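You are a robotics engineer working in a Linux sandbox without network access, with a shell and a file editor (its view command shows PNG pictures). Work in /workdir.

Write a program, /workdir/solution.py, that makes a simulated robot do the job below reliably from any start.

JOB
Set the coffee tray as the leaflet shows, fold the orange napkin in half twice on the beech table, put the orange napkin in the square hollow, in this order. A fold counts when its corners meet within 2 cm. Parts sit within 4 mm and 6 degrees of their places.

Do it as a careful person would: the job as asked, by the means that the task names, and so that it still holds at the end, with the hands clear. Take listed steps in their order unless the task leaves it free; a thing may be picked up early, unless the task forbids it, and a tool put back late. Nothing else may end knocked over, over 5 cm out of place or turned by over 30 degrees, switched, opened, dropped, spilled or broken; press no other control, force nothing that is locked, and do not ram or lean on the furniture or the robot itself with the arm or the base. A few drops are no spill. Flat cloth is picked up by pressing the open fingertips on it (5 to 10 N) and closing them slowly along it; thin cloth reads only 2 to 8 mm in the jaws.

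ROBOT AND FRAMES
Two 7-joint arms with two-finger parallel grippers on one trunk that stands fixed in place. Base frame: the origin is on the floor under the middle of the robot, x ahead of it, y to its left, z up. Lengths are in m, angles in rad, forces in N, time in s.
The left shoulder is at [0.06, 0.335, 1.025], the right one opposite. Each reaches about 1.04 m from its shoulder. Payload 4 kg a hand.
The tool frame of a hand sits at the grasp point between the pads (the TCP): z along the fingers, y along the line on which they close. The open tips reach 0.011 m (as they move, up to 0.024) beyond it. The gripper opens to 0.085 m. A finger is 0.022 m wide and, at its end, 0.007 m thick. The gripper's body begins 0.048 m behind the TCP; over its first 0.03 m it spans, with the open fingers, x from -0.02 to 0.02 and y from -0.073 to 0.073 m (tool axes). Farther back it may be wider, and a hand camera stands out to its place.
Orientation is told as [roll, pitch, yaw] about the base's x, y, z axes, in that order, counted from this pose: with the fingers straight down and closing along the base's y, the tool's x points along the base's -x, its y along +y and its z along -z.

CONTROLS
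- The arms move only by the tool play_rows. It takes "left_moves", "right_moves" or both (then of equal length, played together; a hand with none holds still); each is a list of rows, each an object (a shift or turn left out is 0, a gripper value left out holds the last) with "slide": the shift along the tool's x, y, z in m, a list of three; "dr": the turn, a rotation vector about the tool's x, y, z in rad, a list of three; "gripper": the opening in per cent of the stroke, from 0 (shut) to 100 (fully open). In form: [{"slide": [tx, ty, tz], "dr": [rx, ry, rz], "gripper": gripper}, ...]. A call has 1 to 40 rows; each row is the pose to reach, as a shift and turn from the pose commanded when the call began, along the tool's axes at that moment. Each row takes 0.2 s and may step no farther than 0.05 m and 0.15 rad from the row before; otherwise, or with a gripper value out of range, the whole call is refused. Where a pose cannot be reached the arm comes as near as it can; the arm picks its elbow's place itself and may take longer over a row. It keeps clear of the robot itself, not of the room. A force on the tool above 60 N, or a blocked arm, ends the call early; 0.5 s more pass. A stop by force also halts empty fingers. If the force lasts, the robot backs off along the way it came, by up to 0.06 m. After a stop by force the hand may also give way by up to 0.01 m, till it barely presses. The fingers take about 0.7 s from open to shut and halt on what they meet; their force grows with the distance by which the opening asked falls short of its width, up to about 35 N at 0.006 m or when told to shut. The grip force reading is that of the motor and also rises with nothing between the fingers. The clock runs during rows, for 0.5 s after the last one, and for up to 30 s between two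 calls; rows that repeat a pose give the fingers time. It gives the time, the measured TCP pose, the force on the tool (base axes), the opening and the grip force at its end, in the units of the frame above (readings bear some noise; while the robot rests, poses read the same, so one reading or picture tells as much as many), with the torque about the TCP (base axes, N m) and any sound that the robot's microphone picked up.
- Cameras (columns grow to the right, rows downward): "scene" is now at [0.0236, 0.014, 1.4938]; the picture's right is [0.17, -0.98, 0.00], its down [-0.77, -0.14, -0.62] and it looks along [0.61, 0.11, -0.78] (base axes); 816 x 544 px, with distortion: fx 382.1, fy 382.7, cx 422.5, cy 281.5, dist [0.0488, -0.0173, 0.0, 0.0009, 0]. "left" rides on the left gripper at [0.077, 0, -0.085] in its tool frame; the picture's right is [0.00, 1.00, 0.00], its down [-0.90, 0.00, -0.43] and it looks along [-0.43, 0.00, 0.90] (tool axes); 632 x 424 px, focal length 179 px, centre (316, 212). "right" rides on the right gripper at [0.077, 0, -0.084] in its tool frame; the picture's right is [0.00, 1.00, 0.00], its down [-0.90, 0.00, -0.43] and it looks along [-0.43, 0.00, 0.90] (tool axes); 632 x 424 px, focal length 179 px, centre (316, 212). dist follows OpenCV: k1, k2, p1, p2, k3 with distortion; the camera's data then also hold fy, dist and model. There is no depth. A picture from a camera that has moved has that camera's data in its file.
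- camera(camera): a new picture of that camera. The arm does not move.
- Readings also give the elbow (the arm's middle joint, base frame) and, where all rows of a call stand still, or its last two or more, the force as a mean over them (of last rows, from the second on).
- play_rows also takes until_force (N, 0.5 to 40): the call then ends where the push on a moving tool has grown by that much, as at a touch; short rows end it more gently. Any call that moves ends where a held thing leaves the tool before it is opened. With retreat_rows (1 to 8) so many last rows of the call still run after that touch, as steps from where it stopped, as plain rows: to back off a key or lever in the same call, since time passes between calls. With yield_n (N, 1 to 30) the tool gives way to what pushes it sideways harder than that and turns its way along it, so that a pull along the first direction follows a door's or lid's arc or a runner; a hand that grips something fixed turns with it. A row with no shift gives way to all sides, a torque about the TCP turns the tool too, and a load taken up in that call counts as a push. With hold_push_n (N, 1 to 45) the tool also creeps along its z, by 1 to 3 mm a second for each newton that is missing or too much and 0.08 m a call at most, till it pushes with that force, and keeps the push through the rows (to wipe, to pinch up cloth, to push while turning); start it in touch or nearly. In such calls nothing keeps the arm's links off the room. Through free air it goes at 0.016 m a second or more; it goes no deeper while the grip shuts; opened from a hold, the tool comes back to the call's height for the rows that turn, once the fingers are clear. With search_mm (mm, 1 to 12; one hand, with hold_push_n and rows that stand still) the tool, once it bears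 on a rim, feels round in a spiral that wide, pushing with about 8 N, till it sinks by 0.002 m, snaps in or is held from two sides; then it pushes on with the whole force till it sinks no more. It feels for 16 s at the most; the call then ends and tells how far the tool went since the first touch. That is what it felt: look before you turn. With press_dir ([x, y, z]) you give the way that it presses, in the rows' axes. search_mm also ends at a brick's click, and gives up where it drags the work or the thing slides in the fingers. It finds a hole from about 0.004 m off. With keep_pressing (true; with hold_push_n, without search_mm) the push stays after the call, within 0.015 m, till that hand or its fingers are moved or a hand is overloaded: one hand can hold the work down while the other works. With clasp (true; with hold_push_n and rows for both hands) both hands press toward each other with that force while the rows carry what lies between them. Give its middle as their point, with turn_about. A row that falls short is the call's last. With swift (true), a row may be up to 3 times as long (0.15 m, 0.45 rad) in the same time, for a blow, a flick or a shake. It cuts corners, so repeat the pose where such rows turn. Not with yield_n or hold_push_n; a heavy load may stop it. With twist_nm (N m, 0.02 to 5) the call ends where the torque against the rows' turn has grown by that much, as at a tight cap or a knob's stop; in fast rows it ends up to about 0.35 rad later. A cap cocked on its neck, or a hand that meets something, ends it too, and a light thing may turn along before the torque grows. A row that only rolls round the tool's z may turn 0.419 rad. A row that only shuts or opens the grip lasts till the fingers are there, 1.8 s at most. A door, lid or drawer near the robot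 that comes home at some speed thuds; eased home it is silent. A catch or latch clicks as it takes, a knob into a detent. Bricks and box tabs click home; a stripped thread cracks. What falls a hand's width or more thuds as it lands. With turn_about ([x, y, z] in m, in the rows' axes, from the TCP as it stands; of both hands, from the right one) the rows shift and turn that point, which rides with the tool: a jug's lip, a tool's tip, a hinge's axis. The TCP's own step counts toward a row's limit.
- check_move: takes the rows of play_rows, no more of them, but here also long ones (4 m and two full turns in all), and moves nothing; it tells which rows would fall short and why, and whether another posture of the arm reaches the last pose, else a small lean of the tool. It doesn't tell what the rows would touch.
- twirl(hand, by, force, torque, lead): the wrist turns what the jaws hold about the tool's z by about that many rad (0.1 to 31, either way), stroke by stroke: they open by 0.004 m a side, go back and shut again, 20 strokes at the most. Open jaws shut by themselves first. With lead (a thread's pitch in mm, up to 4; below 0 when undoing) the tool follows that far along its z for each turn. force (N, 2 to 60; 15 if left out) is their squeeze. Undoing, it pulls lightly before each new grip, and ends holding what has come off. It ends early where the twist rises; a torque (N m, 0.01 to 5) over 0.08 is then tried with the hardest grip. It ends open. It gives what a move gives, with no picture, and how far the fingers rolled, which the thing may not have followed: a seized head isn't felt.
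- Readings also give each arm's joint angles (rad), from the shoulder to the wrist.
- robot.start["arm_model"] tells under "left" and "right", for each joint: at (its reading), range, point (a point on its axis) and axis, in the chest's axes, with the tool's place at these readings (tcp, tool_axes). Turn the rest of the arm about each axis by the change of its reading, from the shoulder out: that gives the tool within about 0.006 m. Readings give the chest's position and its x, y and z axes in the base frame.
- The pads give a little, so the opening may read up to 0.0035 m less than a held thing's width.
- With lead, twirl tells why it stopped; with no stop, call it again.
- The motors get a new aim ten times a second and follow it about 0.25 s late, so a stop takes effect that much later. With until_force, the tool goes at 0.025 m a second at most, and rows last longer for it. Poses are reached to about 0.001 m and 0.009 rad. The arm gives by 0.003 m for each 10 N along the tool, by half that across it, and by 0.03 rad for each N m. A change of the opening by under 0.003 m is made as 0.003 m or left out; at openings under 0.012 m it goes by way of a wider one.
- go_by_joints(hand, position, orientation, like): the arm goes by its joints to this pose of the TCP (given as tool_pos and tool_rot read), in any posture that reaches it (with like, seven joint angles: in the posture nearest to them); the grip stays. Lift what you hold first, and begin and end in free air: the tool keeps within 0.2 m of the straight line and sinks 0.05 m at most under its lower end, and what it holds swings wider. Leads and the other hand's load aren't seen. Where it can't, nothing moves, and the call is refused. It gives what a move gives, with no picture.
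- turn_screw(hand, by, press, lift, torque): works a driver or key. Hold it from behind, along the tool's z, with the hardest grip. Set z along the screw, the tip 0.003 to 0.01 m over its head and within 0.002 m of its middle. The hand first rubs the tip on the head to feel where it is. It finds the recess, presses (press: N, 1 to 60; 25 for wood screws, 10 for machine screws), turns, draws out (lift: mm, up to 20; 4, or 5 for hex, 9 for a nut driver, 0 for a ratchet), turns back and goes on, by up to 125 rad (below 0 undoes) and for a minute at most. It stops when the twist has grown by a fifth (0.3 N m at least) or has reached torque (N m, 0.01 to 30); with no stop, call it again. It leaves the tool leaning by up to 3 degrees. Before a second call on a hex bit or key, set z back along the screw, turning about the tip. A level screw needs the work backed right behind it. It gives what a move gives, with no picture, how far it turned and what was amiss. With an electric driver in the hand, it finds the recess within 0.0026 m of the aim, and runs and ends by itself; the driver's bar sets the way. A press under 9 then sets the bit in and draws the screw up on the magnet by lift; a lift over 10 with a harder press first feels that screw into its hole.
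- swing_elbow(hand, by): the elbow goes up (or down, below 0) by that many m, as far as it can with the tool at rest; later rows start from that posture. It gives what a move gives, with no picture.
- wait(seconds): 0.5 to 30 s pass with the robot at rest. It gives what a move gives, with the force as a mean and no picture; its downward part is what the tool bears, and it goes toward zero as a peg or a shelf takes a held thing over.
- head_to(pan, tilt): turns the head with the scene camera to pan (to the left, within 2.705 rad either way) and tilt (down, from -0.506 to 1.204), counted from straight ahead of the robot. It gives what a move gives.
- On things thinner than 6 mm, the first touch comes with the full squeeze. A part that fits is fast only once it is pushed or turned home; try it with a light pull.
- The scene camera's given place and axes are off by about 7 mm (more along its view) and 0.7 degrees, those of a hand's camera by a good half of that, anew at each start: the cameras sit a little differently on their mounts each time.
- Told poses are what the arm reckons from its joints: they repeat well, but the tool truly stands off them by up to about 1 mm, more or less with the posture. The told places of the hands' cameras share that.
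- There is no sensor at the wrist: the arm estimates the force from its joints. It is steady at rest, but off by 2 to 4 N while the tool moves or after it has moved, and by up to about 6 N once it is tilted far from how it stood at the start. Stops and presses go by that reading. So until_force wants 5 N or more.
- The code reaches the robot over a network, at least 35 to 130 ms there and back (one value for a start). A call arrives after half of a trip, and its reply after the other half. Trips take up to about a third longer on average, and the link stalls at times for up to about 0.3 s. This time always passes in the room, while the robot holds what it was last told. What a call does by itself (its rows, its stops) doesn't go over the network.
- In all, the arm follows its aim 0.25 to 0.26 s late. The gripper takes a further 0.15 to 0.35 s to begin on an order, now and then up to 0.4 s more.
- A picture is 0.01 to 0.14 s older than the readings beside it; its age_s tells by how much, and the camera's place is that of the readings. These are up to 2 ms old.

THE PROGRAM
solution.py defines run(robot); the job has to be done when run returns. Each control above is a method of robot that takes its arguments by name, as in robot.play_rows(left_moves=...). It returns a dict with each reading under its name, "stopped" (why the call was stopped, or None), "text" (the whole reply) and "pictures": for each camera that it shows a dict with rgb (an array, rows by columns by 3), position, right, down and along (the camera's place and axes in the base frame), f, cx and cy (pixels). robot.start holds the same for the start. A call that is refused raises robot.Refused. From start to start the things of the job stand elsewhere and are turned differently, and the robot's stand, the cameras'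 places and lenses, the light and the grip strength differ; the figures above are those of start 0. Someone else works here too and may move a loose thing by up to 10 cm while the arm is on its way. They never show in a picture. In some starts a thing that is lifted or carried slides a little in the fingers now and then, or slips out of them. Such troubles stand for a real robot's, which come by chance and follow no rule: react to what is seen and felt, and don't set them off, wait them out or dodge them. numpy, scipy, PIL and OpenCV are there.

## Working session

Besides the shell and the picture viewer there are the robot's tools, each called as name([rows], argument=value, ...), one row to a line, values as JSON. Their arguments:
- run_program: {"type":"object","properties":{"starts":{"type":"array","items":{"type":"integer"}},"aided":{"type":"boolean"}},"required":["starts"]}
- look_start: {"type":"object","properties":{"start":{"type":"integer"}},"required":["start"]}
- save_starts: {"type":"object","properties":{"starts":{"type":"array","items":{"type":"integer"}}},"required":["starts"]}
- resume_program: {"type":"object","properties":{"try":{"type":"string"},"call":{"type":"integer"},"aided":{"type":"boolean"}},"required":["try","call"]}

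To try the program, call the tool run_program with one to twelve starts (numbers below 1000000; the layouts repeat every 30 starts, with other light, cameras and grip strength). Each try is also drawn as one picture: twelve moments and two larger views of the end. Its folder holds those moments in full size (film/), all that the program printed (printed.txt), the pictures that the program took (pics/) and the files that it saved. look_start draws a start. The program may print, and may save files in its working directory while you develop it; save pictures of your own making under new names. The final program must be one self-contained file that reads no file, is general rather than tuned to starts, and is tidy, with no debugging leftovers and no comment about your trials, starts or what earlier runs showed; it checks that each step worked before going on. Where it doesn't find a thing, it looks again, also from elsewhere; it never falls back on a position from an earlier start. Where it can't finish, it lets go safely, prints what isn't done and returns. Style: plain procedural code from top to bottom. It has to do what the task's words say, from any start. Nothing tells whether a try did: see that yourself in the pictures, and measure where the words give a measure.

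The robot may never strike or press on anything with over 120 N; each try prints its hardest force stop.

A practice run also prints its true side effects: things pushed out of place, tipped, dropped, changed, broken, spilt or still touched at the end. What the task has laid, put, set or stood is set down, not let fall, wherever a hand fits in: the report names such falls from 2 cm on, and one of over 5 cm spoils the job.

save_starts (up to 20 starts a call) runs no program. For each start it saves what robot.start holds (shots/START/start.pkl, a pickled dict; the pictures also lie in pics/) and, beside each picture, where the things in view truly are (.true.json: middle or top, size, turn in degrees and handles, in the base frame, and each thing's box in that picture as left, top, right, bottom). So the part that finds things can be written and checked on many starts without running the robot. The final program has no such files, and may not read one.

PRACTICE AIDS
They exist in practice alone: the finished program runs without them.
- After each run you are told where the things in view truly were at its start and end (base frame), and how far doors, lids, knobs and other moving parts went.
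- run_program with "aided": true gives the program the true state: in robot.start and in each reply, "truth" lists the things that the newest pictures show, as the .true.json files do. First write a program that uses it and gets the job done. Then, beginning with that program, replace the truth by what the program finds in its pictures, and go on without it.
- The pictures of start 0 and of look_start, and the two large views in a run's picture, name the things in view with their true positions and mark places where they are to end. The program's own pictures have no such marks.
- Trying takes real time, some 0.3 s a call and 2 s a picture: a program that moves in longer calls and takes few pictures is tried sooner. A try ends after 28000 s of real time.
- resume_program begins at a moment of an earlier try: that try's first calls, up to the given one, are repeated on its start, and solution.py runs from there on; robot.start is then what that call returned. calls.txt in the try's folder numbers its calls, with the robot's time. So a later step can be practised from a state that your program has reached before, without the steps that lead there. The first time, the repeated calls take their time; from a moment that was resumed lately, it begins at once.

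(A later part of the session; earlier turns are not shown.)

```bash
cd /workdir && ls -la src tmp | head -100 && cat mk.sh && wc -l src/*.py
```

```text
src:
total 156
drwxr-xr-x 2 agent agent  4096 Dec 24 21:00 .
drwxr-xr-x 8 agent agent  4096 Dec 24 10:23 ..
-rw-r--r-- 1 agent agent 17565 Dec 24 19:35 a_core.py
-rw-r--r-- 1 agent agent 17234 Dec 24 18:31 b_things.py
-rw-r--r-- 1 agent agent 22301 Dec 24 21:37 c_parts.py
-rw-r--r-- 1 agent agent 22387 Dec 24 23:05 d_napkin.py
-rw-r--r-- 1 agent agent   278 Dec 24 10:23 w_run.py
-rw-r--r-- 1 agent agent   814 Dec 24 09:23 x1.py
-rw-r--r-- 1 agent agent  1309 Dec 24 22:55 x10.py
-rw-r--r-- 1 agent agent  1397 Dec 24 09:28 x2.py
-rw-r--r-- 1 agent agent  2402 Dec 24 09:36 x3.py
-rw-r--r-- 1 agent agent  2116 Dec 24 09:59 x4.py
-rw-r--r-- 1 agent agent  2003 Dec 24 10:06 x5.py
-rw-r--r-- 1 agent agent  3147 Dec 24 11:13 x6.py
-rw-r--r-- 1 agent agent  2607 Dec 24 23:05 x7.py
-rw-r--r-- 1 agent agent  1534 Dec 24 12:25 x8.py
-rw-r--r-- 1 agent agent  1419 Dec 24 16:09 x9.py
-rw-r--r-- 1 agent agent  6451 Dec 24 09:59 x_lib.py
-rw-r--r-- 1 agent agent  6105 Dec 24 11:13 z_dev.py

tmp:
total 14776
drwxr-xr-x 4 agent agent    4096 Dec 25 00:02 .
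drwxr-xr-x 8 agent agent    4096 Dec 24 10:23 ..
-rw-r--r-- 1 agent agent  524889 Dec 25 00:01 a.jpg
-rw-r--r-- 1 agent agent 1749472 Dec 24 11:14 a.png
-rw-r--r-- 1 agent agent    1060 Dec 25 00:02 an.py
-rw-r--r-- 1 agent agent  316972 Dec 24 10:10 b.jpg
-rw-r--r-- 1 agent agent  137626 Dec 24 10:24 b.png
-rw-r--r-- 1 agent agent  271723 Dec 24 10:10 c.jpg
-rw-r--r-- 1 agent agent    2282 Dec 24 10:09 cal.py
-rw-r--r-- 1 agent agent    1542 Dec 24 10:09 cal2.py
-rw-r--r-- 1 agent agent    1276 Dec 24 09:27 col.py
-rw-r--r-- 1 agent agent     679 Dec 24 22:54 cz.py
-rw-r--r-- 1 agent agent   12884 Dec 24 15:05 d_016.py
-rw-r--r-- 1 agent agent   15645 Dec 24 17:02 d_017.py
-rw-r--r-- 1 agent agent   17610 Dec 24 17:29 d_024.py
-rw-r--r-- 1 agent agent   18736 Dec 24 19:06 d_025.py
-rw-r--r-- 1 agent agent   23797 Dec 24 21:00 d_027.py
-rw-r--r-- 1 agent agent   24721 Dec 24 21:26 d_030.py
-rw-r--r-- 1 agent agent   25052 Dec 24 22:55 d_034.py
-rw-r--r-- 1 agent agent    2995 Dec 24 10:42 dev.py
-rw-r--r-- 1 agent agent    1677 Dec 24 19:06 fake.py
-rw-r--r-- 1 agent agent    1463 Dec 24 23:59 fe.py
-rw-r--r-- 1 agent agent     910 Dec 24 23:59 fe2.py
-rw-r--r-- 1 agent agent     805 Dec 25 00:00 fe3.py
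-rw-r--r-- 1 agent agent     418 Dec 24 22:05 fk.py
-rw-r--r-- 1 agent agent     836 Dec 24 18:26 fo.py
-rw-r--r-- 1 agent agent    1334 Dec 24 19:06 joblib.py
-rw-r--r-- 1 agent agent     840 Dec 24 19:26 jobs.out
-rw-r--r-- 1 agent agent       0 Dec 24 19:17 jobs.txt
-rw-r--r-- 1 agent agent     530 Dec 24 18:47 jr.py
-rw-r--r-- 1 agent agent     487 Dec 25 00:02 js.py
-rw-r--r-- 1 agent agent     397 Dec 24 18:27 jt.py
-rw-r--r-- 1 agent agent     300 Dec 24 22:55 kin.sh
-rw-r--r-- 1 agent agent     164 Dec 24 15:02 lg.sh
-rw-r--r-- 1 agent agent 2022419 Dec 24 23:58 lifts_027.pkl
-rw-r--r-- 1 agent agent 1480260 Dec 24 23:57 lifts_034.pkl
-rw-r--r-- 1 agent agent 2663128 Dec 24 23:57 lifts_036.pkl
-rw-r--r-- 1 agent agent     685 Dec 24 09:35 mm.py
-rw-r--r-- 1 agent agent     516 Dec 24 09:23 mont.py
-rw-r--r-- 1 agent agent     567 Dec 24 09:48 mz.py
-rw-r--r-- 1 agent agent    5317 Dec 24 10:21 o.txt
-rw-r--r-- 1 agent agent 2508835 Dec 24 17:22 outl_017.pkl
-rw-r--r-- 1 agent agent     622 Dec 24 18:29 ov.py
-rw-r--r-- 1 agent agent    1774 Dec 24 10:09 prof.py
-rw-r--r-- 1 agent agent     440 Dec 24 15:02 raw.py
-rw-r--r-- 1 agent agent    4576 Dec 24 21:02 reach.out
-rw-r--r-- 1 agent agent     336 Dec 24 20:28 res.sh
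-rw-r--r-- 1 agent agent     435 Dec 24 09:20 sheet.py
-rw-r--r-- 1 agent agent  769642 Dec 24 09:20 sheet0.jpg
-rw-r--r-- 1 agent agent  780723 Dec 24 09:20 sheet1.jpg
-rw-r--r-- 1 agent agent  797990 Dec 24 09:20 sheet2.jpg
-rw-r--r-- 1 agent agent  285660 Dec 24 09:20 sheet3.jpg
drwxr-xr-x 2 agent agent    4096 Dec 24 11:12 src_011
drwxr-xr-x 2 agent agent    4096 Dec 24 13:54 src_015
-rw-r--r-- 1 agent agent     861 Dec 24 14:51 steps.py
-rw-r--r-- 1 agent agent    1946 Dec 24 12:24 strip.py
-rw-r--r-- 1 agent agent     536 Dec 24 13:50 strip2.py
-rw-r--r-- 1 agent agent     911 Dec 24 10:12 t1.py
-rw-r--r-- 1 agent agent    1817 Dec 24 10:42 t10.py
-rw-r--r-- 1 agent agent     782 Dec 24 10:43 t11.py
-rw-r--r-- 1 agent agent     811 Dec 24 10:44 t12.py
-rw-r--r-- 1 agent agent     859 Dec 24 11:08 t13.py
-rw-r--r-- 1 agent agent    1514 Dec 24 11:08 t14.py
-rw-r--r-- 1 agent agent     302 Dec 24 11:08 t15.py
-rw-r--r-- 1 agent agent    2226 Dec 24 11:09 t16.py
-rw-r--r-- 1 agent agent    2532 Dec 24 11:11 t17.py
-rw-r--r-- 1 agent agent    1067 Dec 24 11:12 t18.py
-rw-r--r-- 1 agent agent     977 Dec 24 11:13 t19.py
-rw-r--r-- 1 agent agent    1144 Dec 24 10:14 t2.py
-rw-r--r-- 1 agent agent     615 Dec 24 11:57 t20.py
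-rw-r--r-- 1 agent agent     790 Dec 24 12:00 t21.py
-rw-r--r-- 1 agent agent     672 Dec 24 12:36 t22.py
-rw-r--r-- 1 agent agent     713 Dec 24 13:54 t23.py
-rw-r--r-- 1 agent agent    1317 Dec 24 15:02 t24.py
-rw-r--r-- 1 agent agent     578 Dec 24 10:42 t3.py
-rw-r--r-- 1 agent agent    1020 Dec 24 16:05 t30.py
#!/bin/bash
# mk.sh [extra files]: practice build;  mk.sh final: the plain program
cd /workdir
if [ "$1" = final ]; then cat src/[a-w]_*.py | grep -v 'world\["score"\]' > solution.py; else cat src/[a-w]_*.py "$@" src/z_dev.py > solution.py; fi
python3 -c "import ast;ast.parse(open('solution.py').read())" && wc -l solution.py
   383 src/a_core.py
   333 src/b_things.py
   459 src/c_parts.py
   460 src/d_napkin.py
    10 src/w_run.py
    17 src/x1.py
    19 src/x10.py
    26 src/x2.py
    38 src/x3.py
    33 src/x4.py
    26 src/x5.py
    55 src/x6.py
    41 src/x7.py
    30 src/x8.py
    22 src/x9.py
   116 src/x_lib.py
    69 src/z_dev.py
  2137 total
```

```bash
cd /workdir && cat src/d_napkin.py
```

```text
# ---------------------------------------------------------------- handling cloth

NAPKIN_SIDE = 0.29
PINCH_OPENING = 0.04
EDGE_OPENING = 0.055
AHEAD, LEFTWARD = LEVEL[:2]
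INWARD = {"left": -np.pi / 2, "right": np.pi / 2}
ELBOW_OUT_JOINTS = [0.0, 0.8, -0.7, 1.6, 0.3, 1.0, 0.9]


def heading_of(vector):
    return np.arctan2(vector[1], vector[0])


def lane_sides():
    """The y of the left and the right side of the free lane between the trays."""
    return (placed(world["blue tray"], rectangle(BLUE_TRAY_SIZE)[0])[:, 1].min(),
            placed(world["tray"], rectangle(TRAY_SIZE)[0])[:, 1].max())


def in_lane(x, y, z):
    """A point with its y counted from the middle of the lane."""
    return np.array([x, y + np.mean(lane_sides()) + 0.01, z])


def fingertips(hand):
    position, axes = pose(hand)
    return position + tip_length(0.0) * axes[:, 2]


def holding():
    return [hand for hand in HANDS if 0.0003 < width(hand) < 0.012]


def tip_pose(hand, tip, axes):
    """The pose that has the shut fingertips at this point, leaning as much more as the reach needs."""
    hinge = direction(bearing(hand, tip) - np.pi / 2)
    for angle in sorted(np.arange(-20, 45) * 0.03, key=abs):
        leaned = turn(angle * hinge) @ axes
        position = tip - tip_length(0.0) * leaned[:, 2] + 0.011 * abs(leaned[2, 0]) * UP
        if reaches(hand, position, leaned):
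            break
    cloud = around(position, obstacles())
    while clearance(position, leaned, PINCH_OPENING, cloud[cloud[:, 2] > 0.02], 0.02) < 0.015:
        position = position + 0.005 * UP
    return position, leaned


def lead(ways, axes, speed):
    """Lead the fingertips through their lists of points. Tells whether they all still hold cloth."""
    move({hand: [tip_pose(hand, tip, axes[hand]) for tip in ways[hand]] for hand in ways}, speed)
    return all(hand in holding() for hand in ways)


def tilt_for(span):
    """How far the hands lean apart so that their cameras have room when their tips are this far apart."""
    return np.interp(span, [0.08, 0.22], [0.7, 0.3])


def pinch_pose(hand, spot, heading, tilt, others):
    """A pose with both fingertips level on the spot, as near to this heading and tilt as reach and room allow."""
    cloud, choices = around(spot, obstacles()), []
    cloud = cloud[cloud[:, 2] > spot[2] + 0.001]
    body = np.vstack([grid(*np.linspace(*box, 4).T).reshape(-1, 3) for box in gripper_boxes(PINCH_OPENING)])
    bodies = np.vstack([np.zeros((0, 3))] + [placed(other, body) for other in others])
    for twist, lean in itertools.product(np.arange(-1.8, 1.9, 0.1), np.arange(0.0, 0.75, 0.1)):
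        axes = tool_axes(heading + twist, lean)
        position = spot - tip_length(0.0) * axes[:, 2] + (0.003 + 0.011 * abs(axes[2, 0])) * UP
        if (reaches(hand, position, axes) and reaches(hand, position + 0.07 * UP, axes)
                and clearance(position, axes, PINCH_OPENING, bodies, 0.03) > 0.025):
            room = clearance(position, axes, PINCH_OPENING, cloud, 0.008)
            if room > 0.002:
                choices.append(((position, axes), 300 * room - abs(twist) - 8 * (lean - tilt) ** 2))
    return best_of(choices)[0]


def plan_pinch(spots, headings, tilt=0.3):
    """Poses for pinching at these spots at once, or None."""
    poses = {}
    for hand in sorted(spots, key=lambda hand: -np.linalg.norm(spots[hand] - shoulder(hand))):
        spot = at_height(spots[hand], ground_height(spots[hand]))
        poses[hand] = pinch_pose(hand, spot, headings[hand], tilt, list(poses.values()))
        if poses[hand] is None:
            return None
    return poses


def pinch(poses, openings=(0.04, 0.044, 0.048)):
    """Press the open fingertips on the cloth, shut them slowly and lift a little. Tells whether all hold cloth."""
    if not poses:
        return False
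    hands = list(poses)
    if len(hands) == 1:
        make_room(hands[0], in_lane(0.2, -0.1 * SIDE[hands[0]], 0.0))
    move({hand: [(pose(hand)[0], axes), (position + 0.07 * UP, axes)] for hand, (position, axes) in poses.items()},
         opening=openings[0])
    for opening in openings:
        if opening != openings[0]:
            grip(hands, [opening])
        move({hand: [poses[hand]] for hand in hands}, 0.12)
        grip(hands, opening * np.array([1, 1, 1, 0.8, 0.6, 0.4, 0.2, 0]), hold_push_n=7)
        move({hand: [(pose(hand)[0] + z * UP, pose(hand)[1]) for z in (0.002, 0.003, 0.003, 0.004, 0.018)]
              for hand in hands}, 0.05, opening=0.0)
        hands = [hand for hand in hands if not 0.001 < width(hand) < 0.007]
        if not hands:
            return True
    release(poses)
    return False


def release(hands, sweep=0.0):
    """Let go, brush the pinched ridge over by so much, and rise."""
    gap = 0.02 if sweep else PINCH_OPENING
    grip(hands, [gap / 2, gap])
    if sweep:
        ends = {hand: tip_pose(hand, fingertips(hand) + [sweep + gap / 2, 0.0, -0.003], pose(hand)[1]) for hand in hands}
        move({hand: [(position + (gap / 2 + 0.007) * abs(axes[2, 1]) * UP, axes)]
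              for hand, (position, axes) in ends.items()}, 0.1)
    shift(hands, 0.06 * UP, speed=0.1, opening=PINCH_OPENING)


def stance():
    """For the hands that hold cloth: their axes when they stand side by side, and how far apart they are."""
    hands = holding()
    if len(hands) < 2:
        return {hand: tool_axes(0.7 * INWARD[hand], 0.3) for hand in hands}, 0.06
    span = np.linalg.norm(fingertips("left") - fingertips("right"))
    return {hand: tool_axes(INWARD[hand], tilt_for(span)) for hand in hands}, span


def abreast(axes, span, *stations):
    """Lead the hands side by side through these places (x, z) of the lane."""
    return lead({hand: [in_lane(x, span / 2 * SIDE[hand], z) for x, z in stations] for hand in axes}, axes, 0.17)


def stretch(span):
    """Move the hands apart till the cloth between them is taut. Gives the span at which it is just slack."""
    more = max(0.275 - span, 0.002) / 2
    move({hand: [(pose(hand)[0] + more * SIDE[hand] * LEFTWARD, pose(hand)[1])] for hand in HANDS},
         0.02, until_force=6)
    grip(HANDS, [0.0])
    return max(span, np.linalg.norm(fingertips("left") - fingertips("right")) - 0.012)


def draw_out():
    """Let the napkin hang from the hands, draw it over the table's edge till it all lies on top, and lay it down."""
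    axes, span = stance()
    if len(axes) == 1:
        free = OTHER[holding()[0]]
        move({free: route(free, *rest_pose(free))}, opening=PINCH_OPENING)
    if not axes:
        return release(HANDS)
    shift(axes, 0.08 * UP)
    held = abreast(axes, span, (0.1, 0.2), (0.05, 0.32))
    if held and len(axes) == 2:
        span = stretch(span)
        axes = {hand: tool_axes(INWARD[hand], tilt_for(span)) for hand in HANDS}
    top, x = np.hypot(NAPKIN_SIDE, NAPKIN_SIDE - span) + 0.02, 0.2
    held = len(holding()) == len(axes) and abreast(axes, span, (0.04, top), (-0.07, top), (-0.07, 0.12))
    while held and x < 0.45:
        held = abreast(axes, span, (min(x, 0.31), 0.12 + max(x - 0.31, 0.0)))
        front = napkin_outline([look(holding()[0])])[:, 0].min() if held else 0.0
        if front > 0.025:
            break
        x += 0.06 if front < 0.005 else 0.04 - front
    if not held:
        return draw_out()
    abreast(axes, span, (min(x + 0.05, 0.32), 0.005))
    release(axes, 0.05 * (len(axes) == 2))


# ---------------------------------------------------------------- seeing cloth

def napkin_outline(views, z=0.003):
    """The outline of the largest orange patch, as it would lie at this height."""
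    points = table_grid(0.0015, z)
    mask = (np.maximum(*(tint_map(views, name, points) for name in ("napkin", "sheen"))) > 0.5).astype(np.uint8)
    mask = cv2.morphologyEx(mask, cv2.MORPH_OPEN, np.ones((3, 3)))
    mask = cv2.morphologyEx(mask, cv2.MORPH_CLOSE, cv2.getStructuringElement(cv2.MORPH_ELLIPSE, (11, 11)))
    contours = cv2.findContours(mask, cv2.RETR_EXTERNAL, cv2.CHAIN_APPROX_NONE)[0]
    columns, rows = max(contours, key=cv2.contourArea, default=np.zeros((1, 1, 2), int))[:, 0].T
    return points[rows, columns] * [1, 1, 0]


def see_napkin(z=0.003):
    """Raise both hands to where their cameras see the whole lane, and give the napkin's outline."""
    poses = {hand: tip_pose(hand, in_lane(0.15, 0.19 * SIDE[hand], 0.19), tool_axes(INWARD[hand], 0.35))
             for hand in HANDS}
    for _ in range(3):
        for hand in HANDS:
            joints = world["now"][hand + "_joint angles"]
            if pose(hand)[0][2] > 0.12 and (joints[5] < 0 or abs(joints[6]) > 2.9):
                take_posture(hand, *pose(hand), ELBOW_OUT_JOINTS)
        move({hand: route(hand, *poses[hand]) for hand in HANDS}, opening=PINCH_OPENING)
        if all(np.linalg.norm(pose(hand)[0] - poses[hand][0]) < 0.01 for hand in HANDS):
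            break
    return napkin_outline([look(hand) for hand in HANDS], z)


def area_share(outline):
    return cv2.contourArea(outline[:, :2].astype(np.float32)) / NAPKIN_SIDE ** 2


def just_inside(outline, point):
    """A spot on the cloth beside this point of its outline, clear of the table's edge."""
    contour = outline[:, :2].astype(np.float32)
    ways = [way for way in ring(36) if cv2.pointPolygonTest(contour, (point + 0.025 * way)[:2], False) > 0]
    return np.maximum(point + 0.024 * unit(sum(ways, np.zeros(3))), [0.04, -1.0, 0.0])


def corners_of(outline):
    """The corners of an oblong outline (near right, far right, far left, near left), and how blunt each is."""
    angle = np.radians((cv2.minAreaRect(outline[:, :2].astype(np.float32))[2] + 45) % 90 - 45)
    corners = []
    for quarter in (-2, -1, 0, 1):
        sides = np.array([direction(angle + (quarter + step) * np.pi / 2) for step in (0, 1)])
        tip = outline[(outline @ sides.sum(0)).argmax()]
        corners.append((outline[np.linalg.norm(outline - tip, axis=1) < 0.03] @ sides.T).max(0) @ sides)
    return np.array(corners), cKDTree(outline).query(corners)[0]


def sides_of(outline):
    """The lengths of an oblong outline's near, right, far and left side."""
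    corners = corners_of(outline)[0]
    return np.linalg.norm(corners - np.roll(corners, 1, 0), axis=1)


def lies_open(outline):
    """Whether the napkin is spread, with one whole edge and its two sharp corners toward the robot."""
    world["score"] = sides_of(outline), corners_of(outline)[1], area_share(outline)
    return (0.285 < sides_of(outline)[0] < 0.306 and corners_of(outline)[1][[0, 3]].max() < 0.009
            and area_share(outline) > 0.62)


def likely_edges(outline):
    """Pairs of points that may lie on one edge of the napkin, the likeliest first: tips with a straight run between."""
    points = outline[::4]
    arms = [unit(np.roll(points, step, 0) - points) for step in (-4, 4)]
    angle = np.arctan2(np.cross(*arms)[:, 2], (arms[0] * arms[1]).sum(1)) % (2 * np.pi)
    bunched = np.clip(points[:, 0] - points[:, 0].max() + 0.07, 0.0, None)
    worth = 0.1 * np.clip(np.pi - angle, -0.5, 1.5) - 0.5 * points[:, 0] - 1.5 * bunched
    choices = []
    for first, count in itertools.product(range(len(points)), range(12, len(points) // 2)):
        run = np.arange(first, first + count) % len(points)
        ends = points[run[[0, -1]]]
        chord = np.linalg.norm(ends[1] - ends[0])
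        if 0.1 < chord < NAPKIN_SIDE + 0.02:
            bend = np.abs(np.cross(points[run] - ends[0], unit(ends[1] - ends[0]))).max()
            choices.append((ends, 0.6 * chord + worth[run[[0, -1]]].sum() - 2.5 * bend))
    edges = []
    while choices and len(edges) < 3:
        edges.append(best_of(choices)[0])
        choices = [choice for choice in choices if np.abs(choice[0] - edges[-1]).max() > 0.03]
    return edges


# ---------------------------------------------------------------- opening the napkin

def lift_by_tip(outline):
    """Hang the napkin from the tip that points at the robot, and lay it down again."""
    spot = just_inside(outline, outline[outline[:, 0].argmin()])
    hand = nearer_hand(spot)
    if pinch(plan_pinch({hand: spot}, {hand: 0.5 * INWARD[hand]})):
        draw_out()


def lift_by_edge(outline):
    """Hang the napkin from what looks like an edge, and lay it down more open than it was.

    An oblong that is too narrow has a strip turned in along a side; hung by a side, it lets that strip fall.
    """
    corners, edges = corners_of(outline)[0], likely_edges(outline)
    box = np.prod(cv2.minAreaRect(outline[:, :2].astype(np.float32))[1]) / NAPKIN_SIDE ** 2
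    if area_share(outline) > max(0.84 * box, 0.38):
        edges = ([corners[2:], corners[:2]] if sides_of(outline)[0] < V["narrow"] else [corners[[0, 3]]]) + edges
    for edge in edges:
        spots = sorted((just_inside(outline, end) for end in edge), key=lambda spot: -spot[1] - 0.2 * spot[0] * np.sign(edge[:, 1].mean()))
        across = spots[0] - spots[1]
        skew = np.clip(heading_of(across) - np.pi / 2, -0.6, 0.6)
        poses = plan_pinch(dict(zip(HANDS, spots)), {hand: INWARD[hand] + skew for hand in HANDS}, tilt_for(max(across[1], abs(across[0]) - 0.08)))
        if poses:
            return pinch(poses) and draw_out()
    lift_by_tip(outline)


def spread_napkin():
    """Work the napkin till it lies open in the lane, and give its outline."""
    by_tip = False
    for _ in range(20):
        outline = see_napkin()
        world["score"] = late() and 1 / 0
        if lies_open(outline):
            return outline
        by_tip = area_share(outline) < 0.25 and not by_tip
        (lift_by_tip if by_tip else lift_by_edge)(outline)


# ---------------------------------------------------------------- holding the napkin by a side

# How far a side sticks out over the table's edge when it is gripped there.
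BITE = 0.026
# The fingers point this far to the left then; only so do both wrists have room before the trunk.
LEANS = {"left": -0.75, "right": 0.1}


def edge_axes(lean, pitch=1.35):
    """Tool axes that close across the table's edge; the fingers point to the left by lean and ahead by pitch."""
    return turn(-pitch * LEFTWARD) @ tool_axes(np.pi / 2, lean)


def edge_pose(axes, x, y, z, opening=EDGE_OPENING):
    """The pose that has the front of the lower finger's pad here."""
    across = axes[:, 1] * np.sign(axes[2, 1])
    return [x - 0.011 * abs(axes[0, 0]), y, z] + opening / 2 * across - tip_length(opening) * axes[:, 2], axes


def reach_under(hand, y):
    """Bring the lower finger up along the table's edge, so that it bears whatever sticks out there."""
    lean = LEANS[hand]
    move({hand: [edge_pose(edge_axes(1.35 * lean, 0.9), -0.042, y, 0.04),
                 edge_pose(edge_axes(1.15 * lean, 1.1 - 0.27 * lean), -0.042, y, -0.034)]}, opening=EDGE_OPENING)
    way = (-0.0005, -0.032), (-0.0005, -0.024), (-0.005, -0.012), (-0.0005, -0.006)
    move({hand: [edge_pose(edge_axes(lean), x, y, z) for x, z in way]}, 0.06)


def clamp(hand):
    """Bring the upper finger down on all the layers that the lower one bears. Tells whether it holds them."""
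    axes = pose(hand)[1]
    start = edge_pose(axes, 0.0, 0.0, 0.0)[0]
    play({hand: [{"slide": ((edge_pose(axes, 0.0, 0.0, 0.008, opening)[0] - start) @ axes).tolist(),
                  "gripper": 100 * opening / STROKE} for opening in np.linspace(EDGE_OPENING, 0.0, 11)[1:]]})
    return hand in holding()


def slide_napkin(left, right, depth, goal, hand="left", heading=0.0):
    """Press on the napkin so far from the side between these corners, and slide that side's middle to the goal."""
    middle, ahead = at_height((left + right) / 2, goal[2]), np.cross(unit(left - right), UP)
    spot, angle = middle + depth * ahead, wrap(heading - heading_of(ahead))
    by = goal + depth * direction(heading) - spot
    axes = within_reach(hand, spot + 0.06 * UP, tool_axes(-angle / 2, 0.0))
    position = spot + (0.008 + 0.05 * abs(axes[2, 1]) + 0.011 * abs(axes[2, 0])) * UP - tip_length(STROKE) * axes[:, 2]
    move({hand: [(position + 0.04 * UP, axes)]}, opening=STROKE)
    move({hand: [(position, axes)]}, 0.08)
    count = min(int(np.linalg.norm(by) / 0.008 + abs(angle) / 0.05) + 2, 35)
    play({hand: [{"slide": (min(share * (1 + abs(angle)), 1.0) * by @ axes).tolist(), "dr": (share * angle * axes[2]).tolist()}
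                 for share in np.r_[0, 0, 0, np.linspace(0, 1, count), 1]]}, hold_push_n=V["press"])
    shift([hand], 0.05 * UP, speed=0.1)


def bring_to_edge(outline, quarters=0):
    """Turn the napkin to the left by so many quarters and slide it up to the table's edge. Gives its near corners."""
    goal = in_lane(0.018, -0.01, 0.0)
    for _ in range(4):
        right, _, _, left = np.roll(corners_of(outline)[0], quarters, 0)
        if not quarters and abs(left[0] - right[0]) < 0.02 and (np.abs((left + right) / 2 - goal) < [0.018, 0.025, 1]).all():
            break
        slide_napkin(left, right, NAPKIN_SIDE / 2 if quarters else 0.07, goal)
        outline, quarters = see_napkin(), 0
        world["score"] = result("slid", sides_of(outline))
    return corners_of(outline)[0][[3, 0]]


def take_side(left, right, inset):
    """Slide the near side over the table's edge and grip all layers at both its corners.

    Gives, for each hand, the way from its corner to its fingertips; or None if a hand holds nothing.
    """
    middle, half = (left[1] + right[1]) / 2, np.linalg.norm(left - right) / 2
    take_posture("right", *pose("right"), ELBOW_OUT_JOINTS)
    reach_under("right", middle - half + inset)
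    slide_napkin(left, right, 0.07, np.array([-BITE, middle, 0.0]))
    if clamp("right"):
        reach_under("left", middle + half - V["left inset"])
        if clamp("left"):
            return {hand: at_height(fingertips(hand) - [0.002 - BITE, middle + half * SIDE[hand], 0.0], 0.0) for hand in HANDS}
    let_slide([hand for hand in HANDS if pose(hand)[0][2] < 0.03])


def carry_side(ways, pitches, speed=0.17):
    """Lead the hands that hold a side through their points, each with its pitch. Tells whether both still hold it."""
    move({hand: [tip_pose(hand, tip, edge_axes(LEANS[hand], pitch)) for tip, pitch in zip(ways[hand], pitches)]
          for hand in HANDS}, speed)
    return len(holding()) == 2


def let_slide(hands):
    """Open a little, draw the fingers back from under the side that they held, and rise."""
    shift(hands, 0.003 * UP, speed=0.01, opening=0.014)
    move({hand: [(pose(hand)[0] - 0.015 * AHEAD - length * pose(hand)[1][:, 2], pose(hand)[1]) for length in (0.02, 0.045)]
          for hand in hands}, 0.1, opening=0.014)
    move({hand: [tip_pose(hand, fingertips(hand) + [0.04, 0.07 * SIDE[hand], 0.12], edge_axes(LEANS[hand] / 2, 0.2))]
          for hand in hands})


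# ---------------------------------------------------------------- folding the napkin and putting it away

def trailing_side(outline):
    """The middle of the outline's near side and the way along it to the left, even if a corner is curled."""
    near = outline[outline[:, 0] < outline[:, 0].min() + 0.06]
    left, right = near[:, 1].max(), near[:, 1].min()
    front = near[np.abs(near[:, 1] - (left + right) / 2) < (left - right) / 2 - 0.02]
    slope, x = np.polyfit(front[:, 1] - (left + right) / 2, front[:, 0], 1) if len(front) > 20 else (0.0, near[:, 0].min())
    along = unit(np.array([np.clip(slope, -0.15, 0.15), 1.0, 0.0]))
    middle = np.array([x, (left + right) / 2, 0.0])
    ends = (near - middle)[(near - middle) @ np.cross(along, UP) < 0.04] @ along
    world["score"] = log("RESULT trail", (1000 * middle[:2]).round(), round(slope, 3), round(1000 * np.ptp(ends)))
    return middle + (ends.max() + ends.min()) / 2 * along, along


def fold_in_half(outline, quarters, inset):
    """Hang the napkin from its near side, draw its far half onto the table, and lay that side on the far one."""
    left, right = bring_to_edge(outline, quarters)
    grips = take_side(left, right, inset)
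    if not grips:
        return False
    span = np.linalg.norm(left - right) if quarters else max(np.linalg.norm(left - right), NAPKIN_SIDE)
    spread = {hand: (span / 2 * SIDE[hand] + grips[hand][1]) * LEFTWARD + (grips[hand][0] - BITE) * -UP for hand in HANDS}
    apex, end = V["apex"], 0.21
    stations = [(0.04, 0.06, 0.9), (0.09, 0.19, 0.45), (0.04, 0.32, 0.2), (-0.07, 0.32, 0.15), (-0.07, apex, 0.15), (end, apex, 0.1)]
    for _ in range(3):
        if not carry_side({hand: [in_lane(x, -0.01, z) + spread[hand] for x, z, _ in stations] for hand in HANDS},
                          [pitch for _, _, pitch in stations]):
            return draw_out()
        middle, along = trailing_side(napkin_outline([look(hand) for hand in HANDS]))
        if middle[0] - abs(along[0]) * span / 2 > 0.004:
            break
        end += 0.025
        stations = [(end, apex, 0.1)]
    goals = {hand: middle + span / 2 * SIDE[hand] * along + grips[hand] for hand in HANDS}
    for way in ([(0.115, apex, 0.25), (0.06, 0.065, 0.5), (0.035, V["low"], 0.65)], [(0.003, 0.013, 0.8)]):
        held = carry_side({hand: [goals[hand] + [x, 0.0, z] for x, z, _ in way] for hand in HANDS},
                          [pitch for _, _, pitch in way], 0.12)
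        world["score"] = look("right"), look("left")
    let_slide(HANDS)
    return held


def put_napkin(outline):
    """Take the folded napkin by its near side and lay it in the square hollow, far side first."""
    left, right = bring_to_edge(outline)
    grips = take_side(left, right, 0.014)
    if not grips:
        return False
    half = np.linalg.norm(left - right) / 2
    carry_side({hand: fingertips(hand) + [[0.045, 0.0, 0.06]] for hand in HANDS}, [0.9], 0.12)
    world["score"] = look("right"), look("left")
    carry_side({hand: fingertips(hand) + [[0.025, 0.0, 0.04], [0.065, 0.0, 0.1]] for hand in HANDS}, [0.7] * 2, 0.12)
    way = np.array([(-0.024, 0.0, 0.16), (0.061, 0.0, 0.145), (0.061, 0.0, 0.13), (0.036, 0.0, 0.105), (-0.072, 0.0, 0.013)])
    held = carry_side({hand: placed(world["tray"], SQUARE_MIDDLE + way + grips[hand] + half * SIDE[hand] * LEFTWARD)
                       for hand in HANDS}, [0.7] * len(way), 0.12)
    let_slide(HANDS)
    return held


def see_hollow():
    """The outline of the napkin that lies in the square hollow."""
    middle = placed(world["tray"], SQUARE_MIDDLE)
    return napkin_outline([look_at(middle, 0.24, "right")], middle[2] + 0.006)
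```

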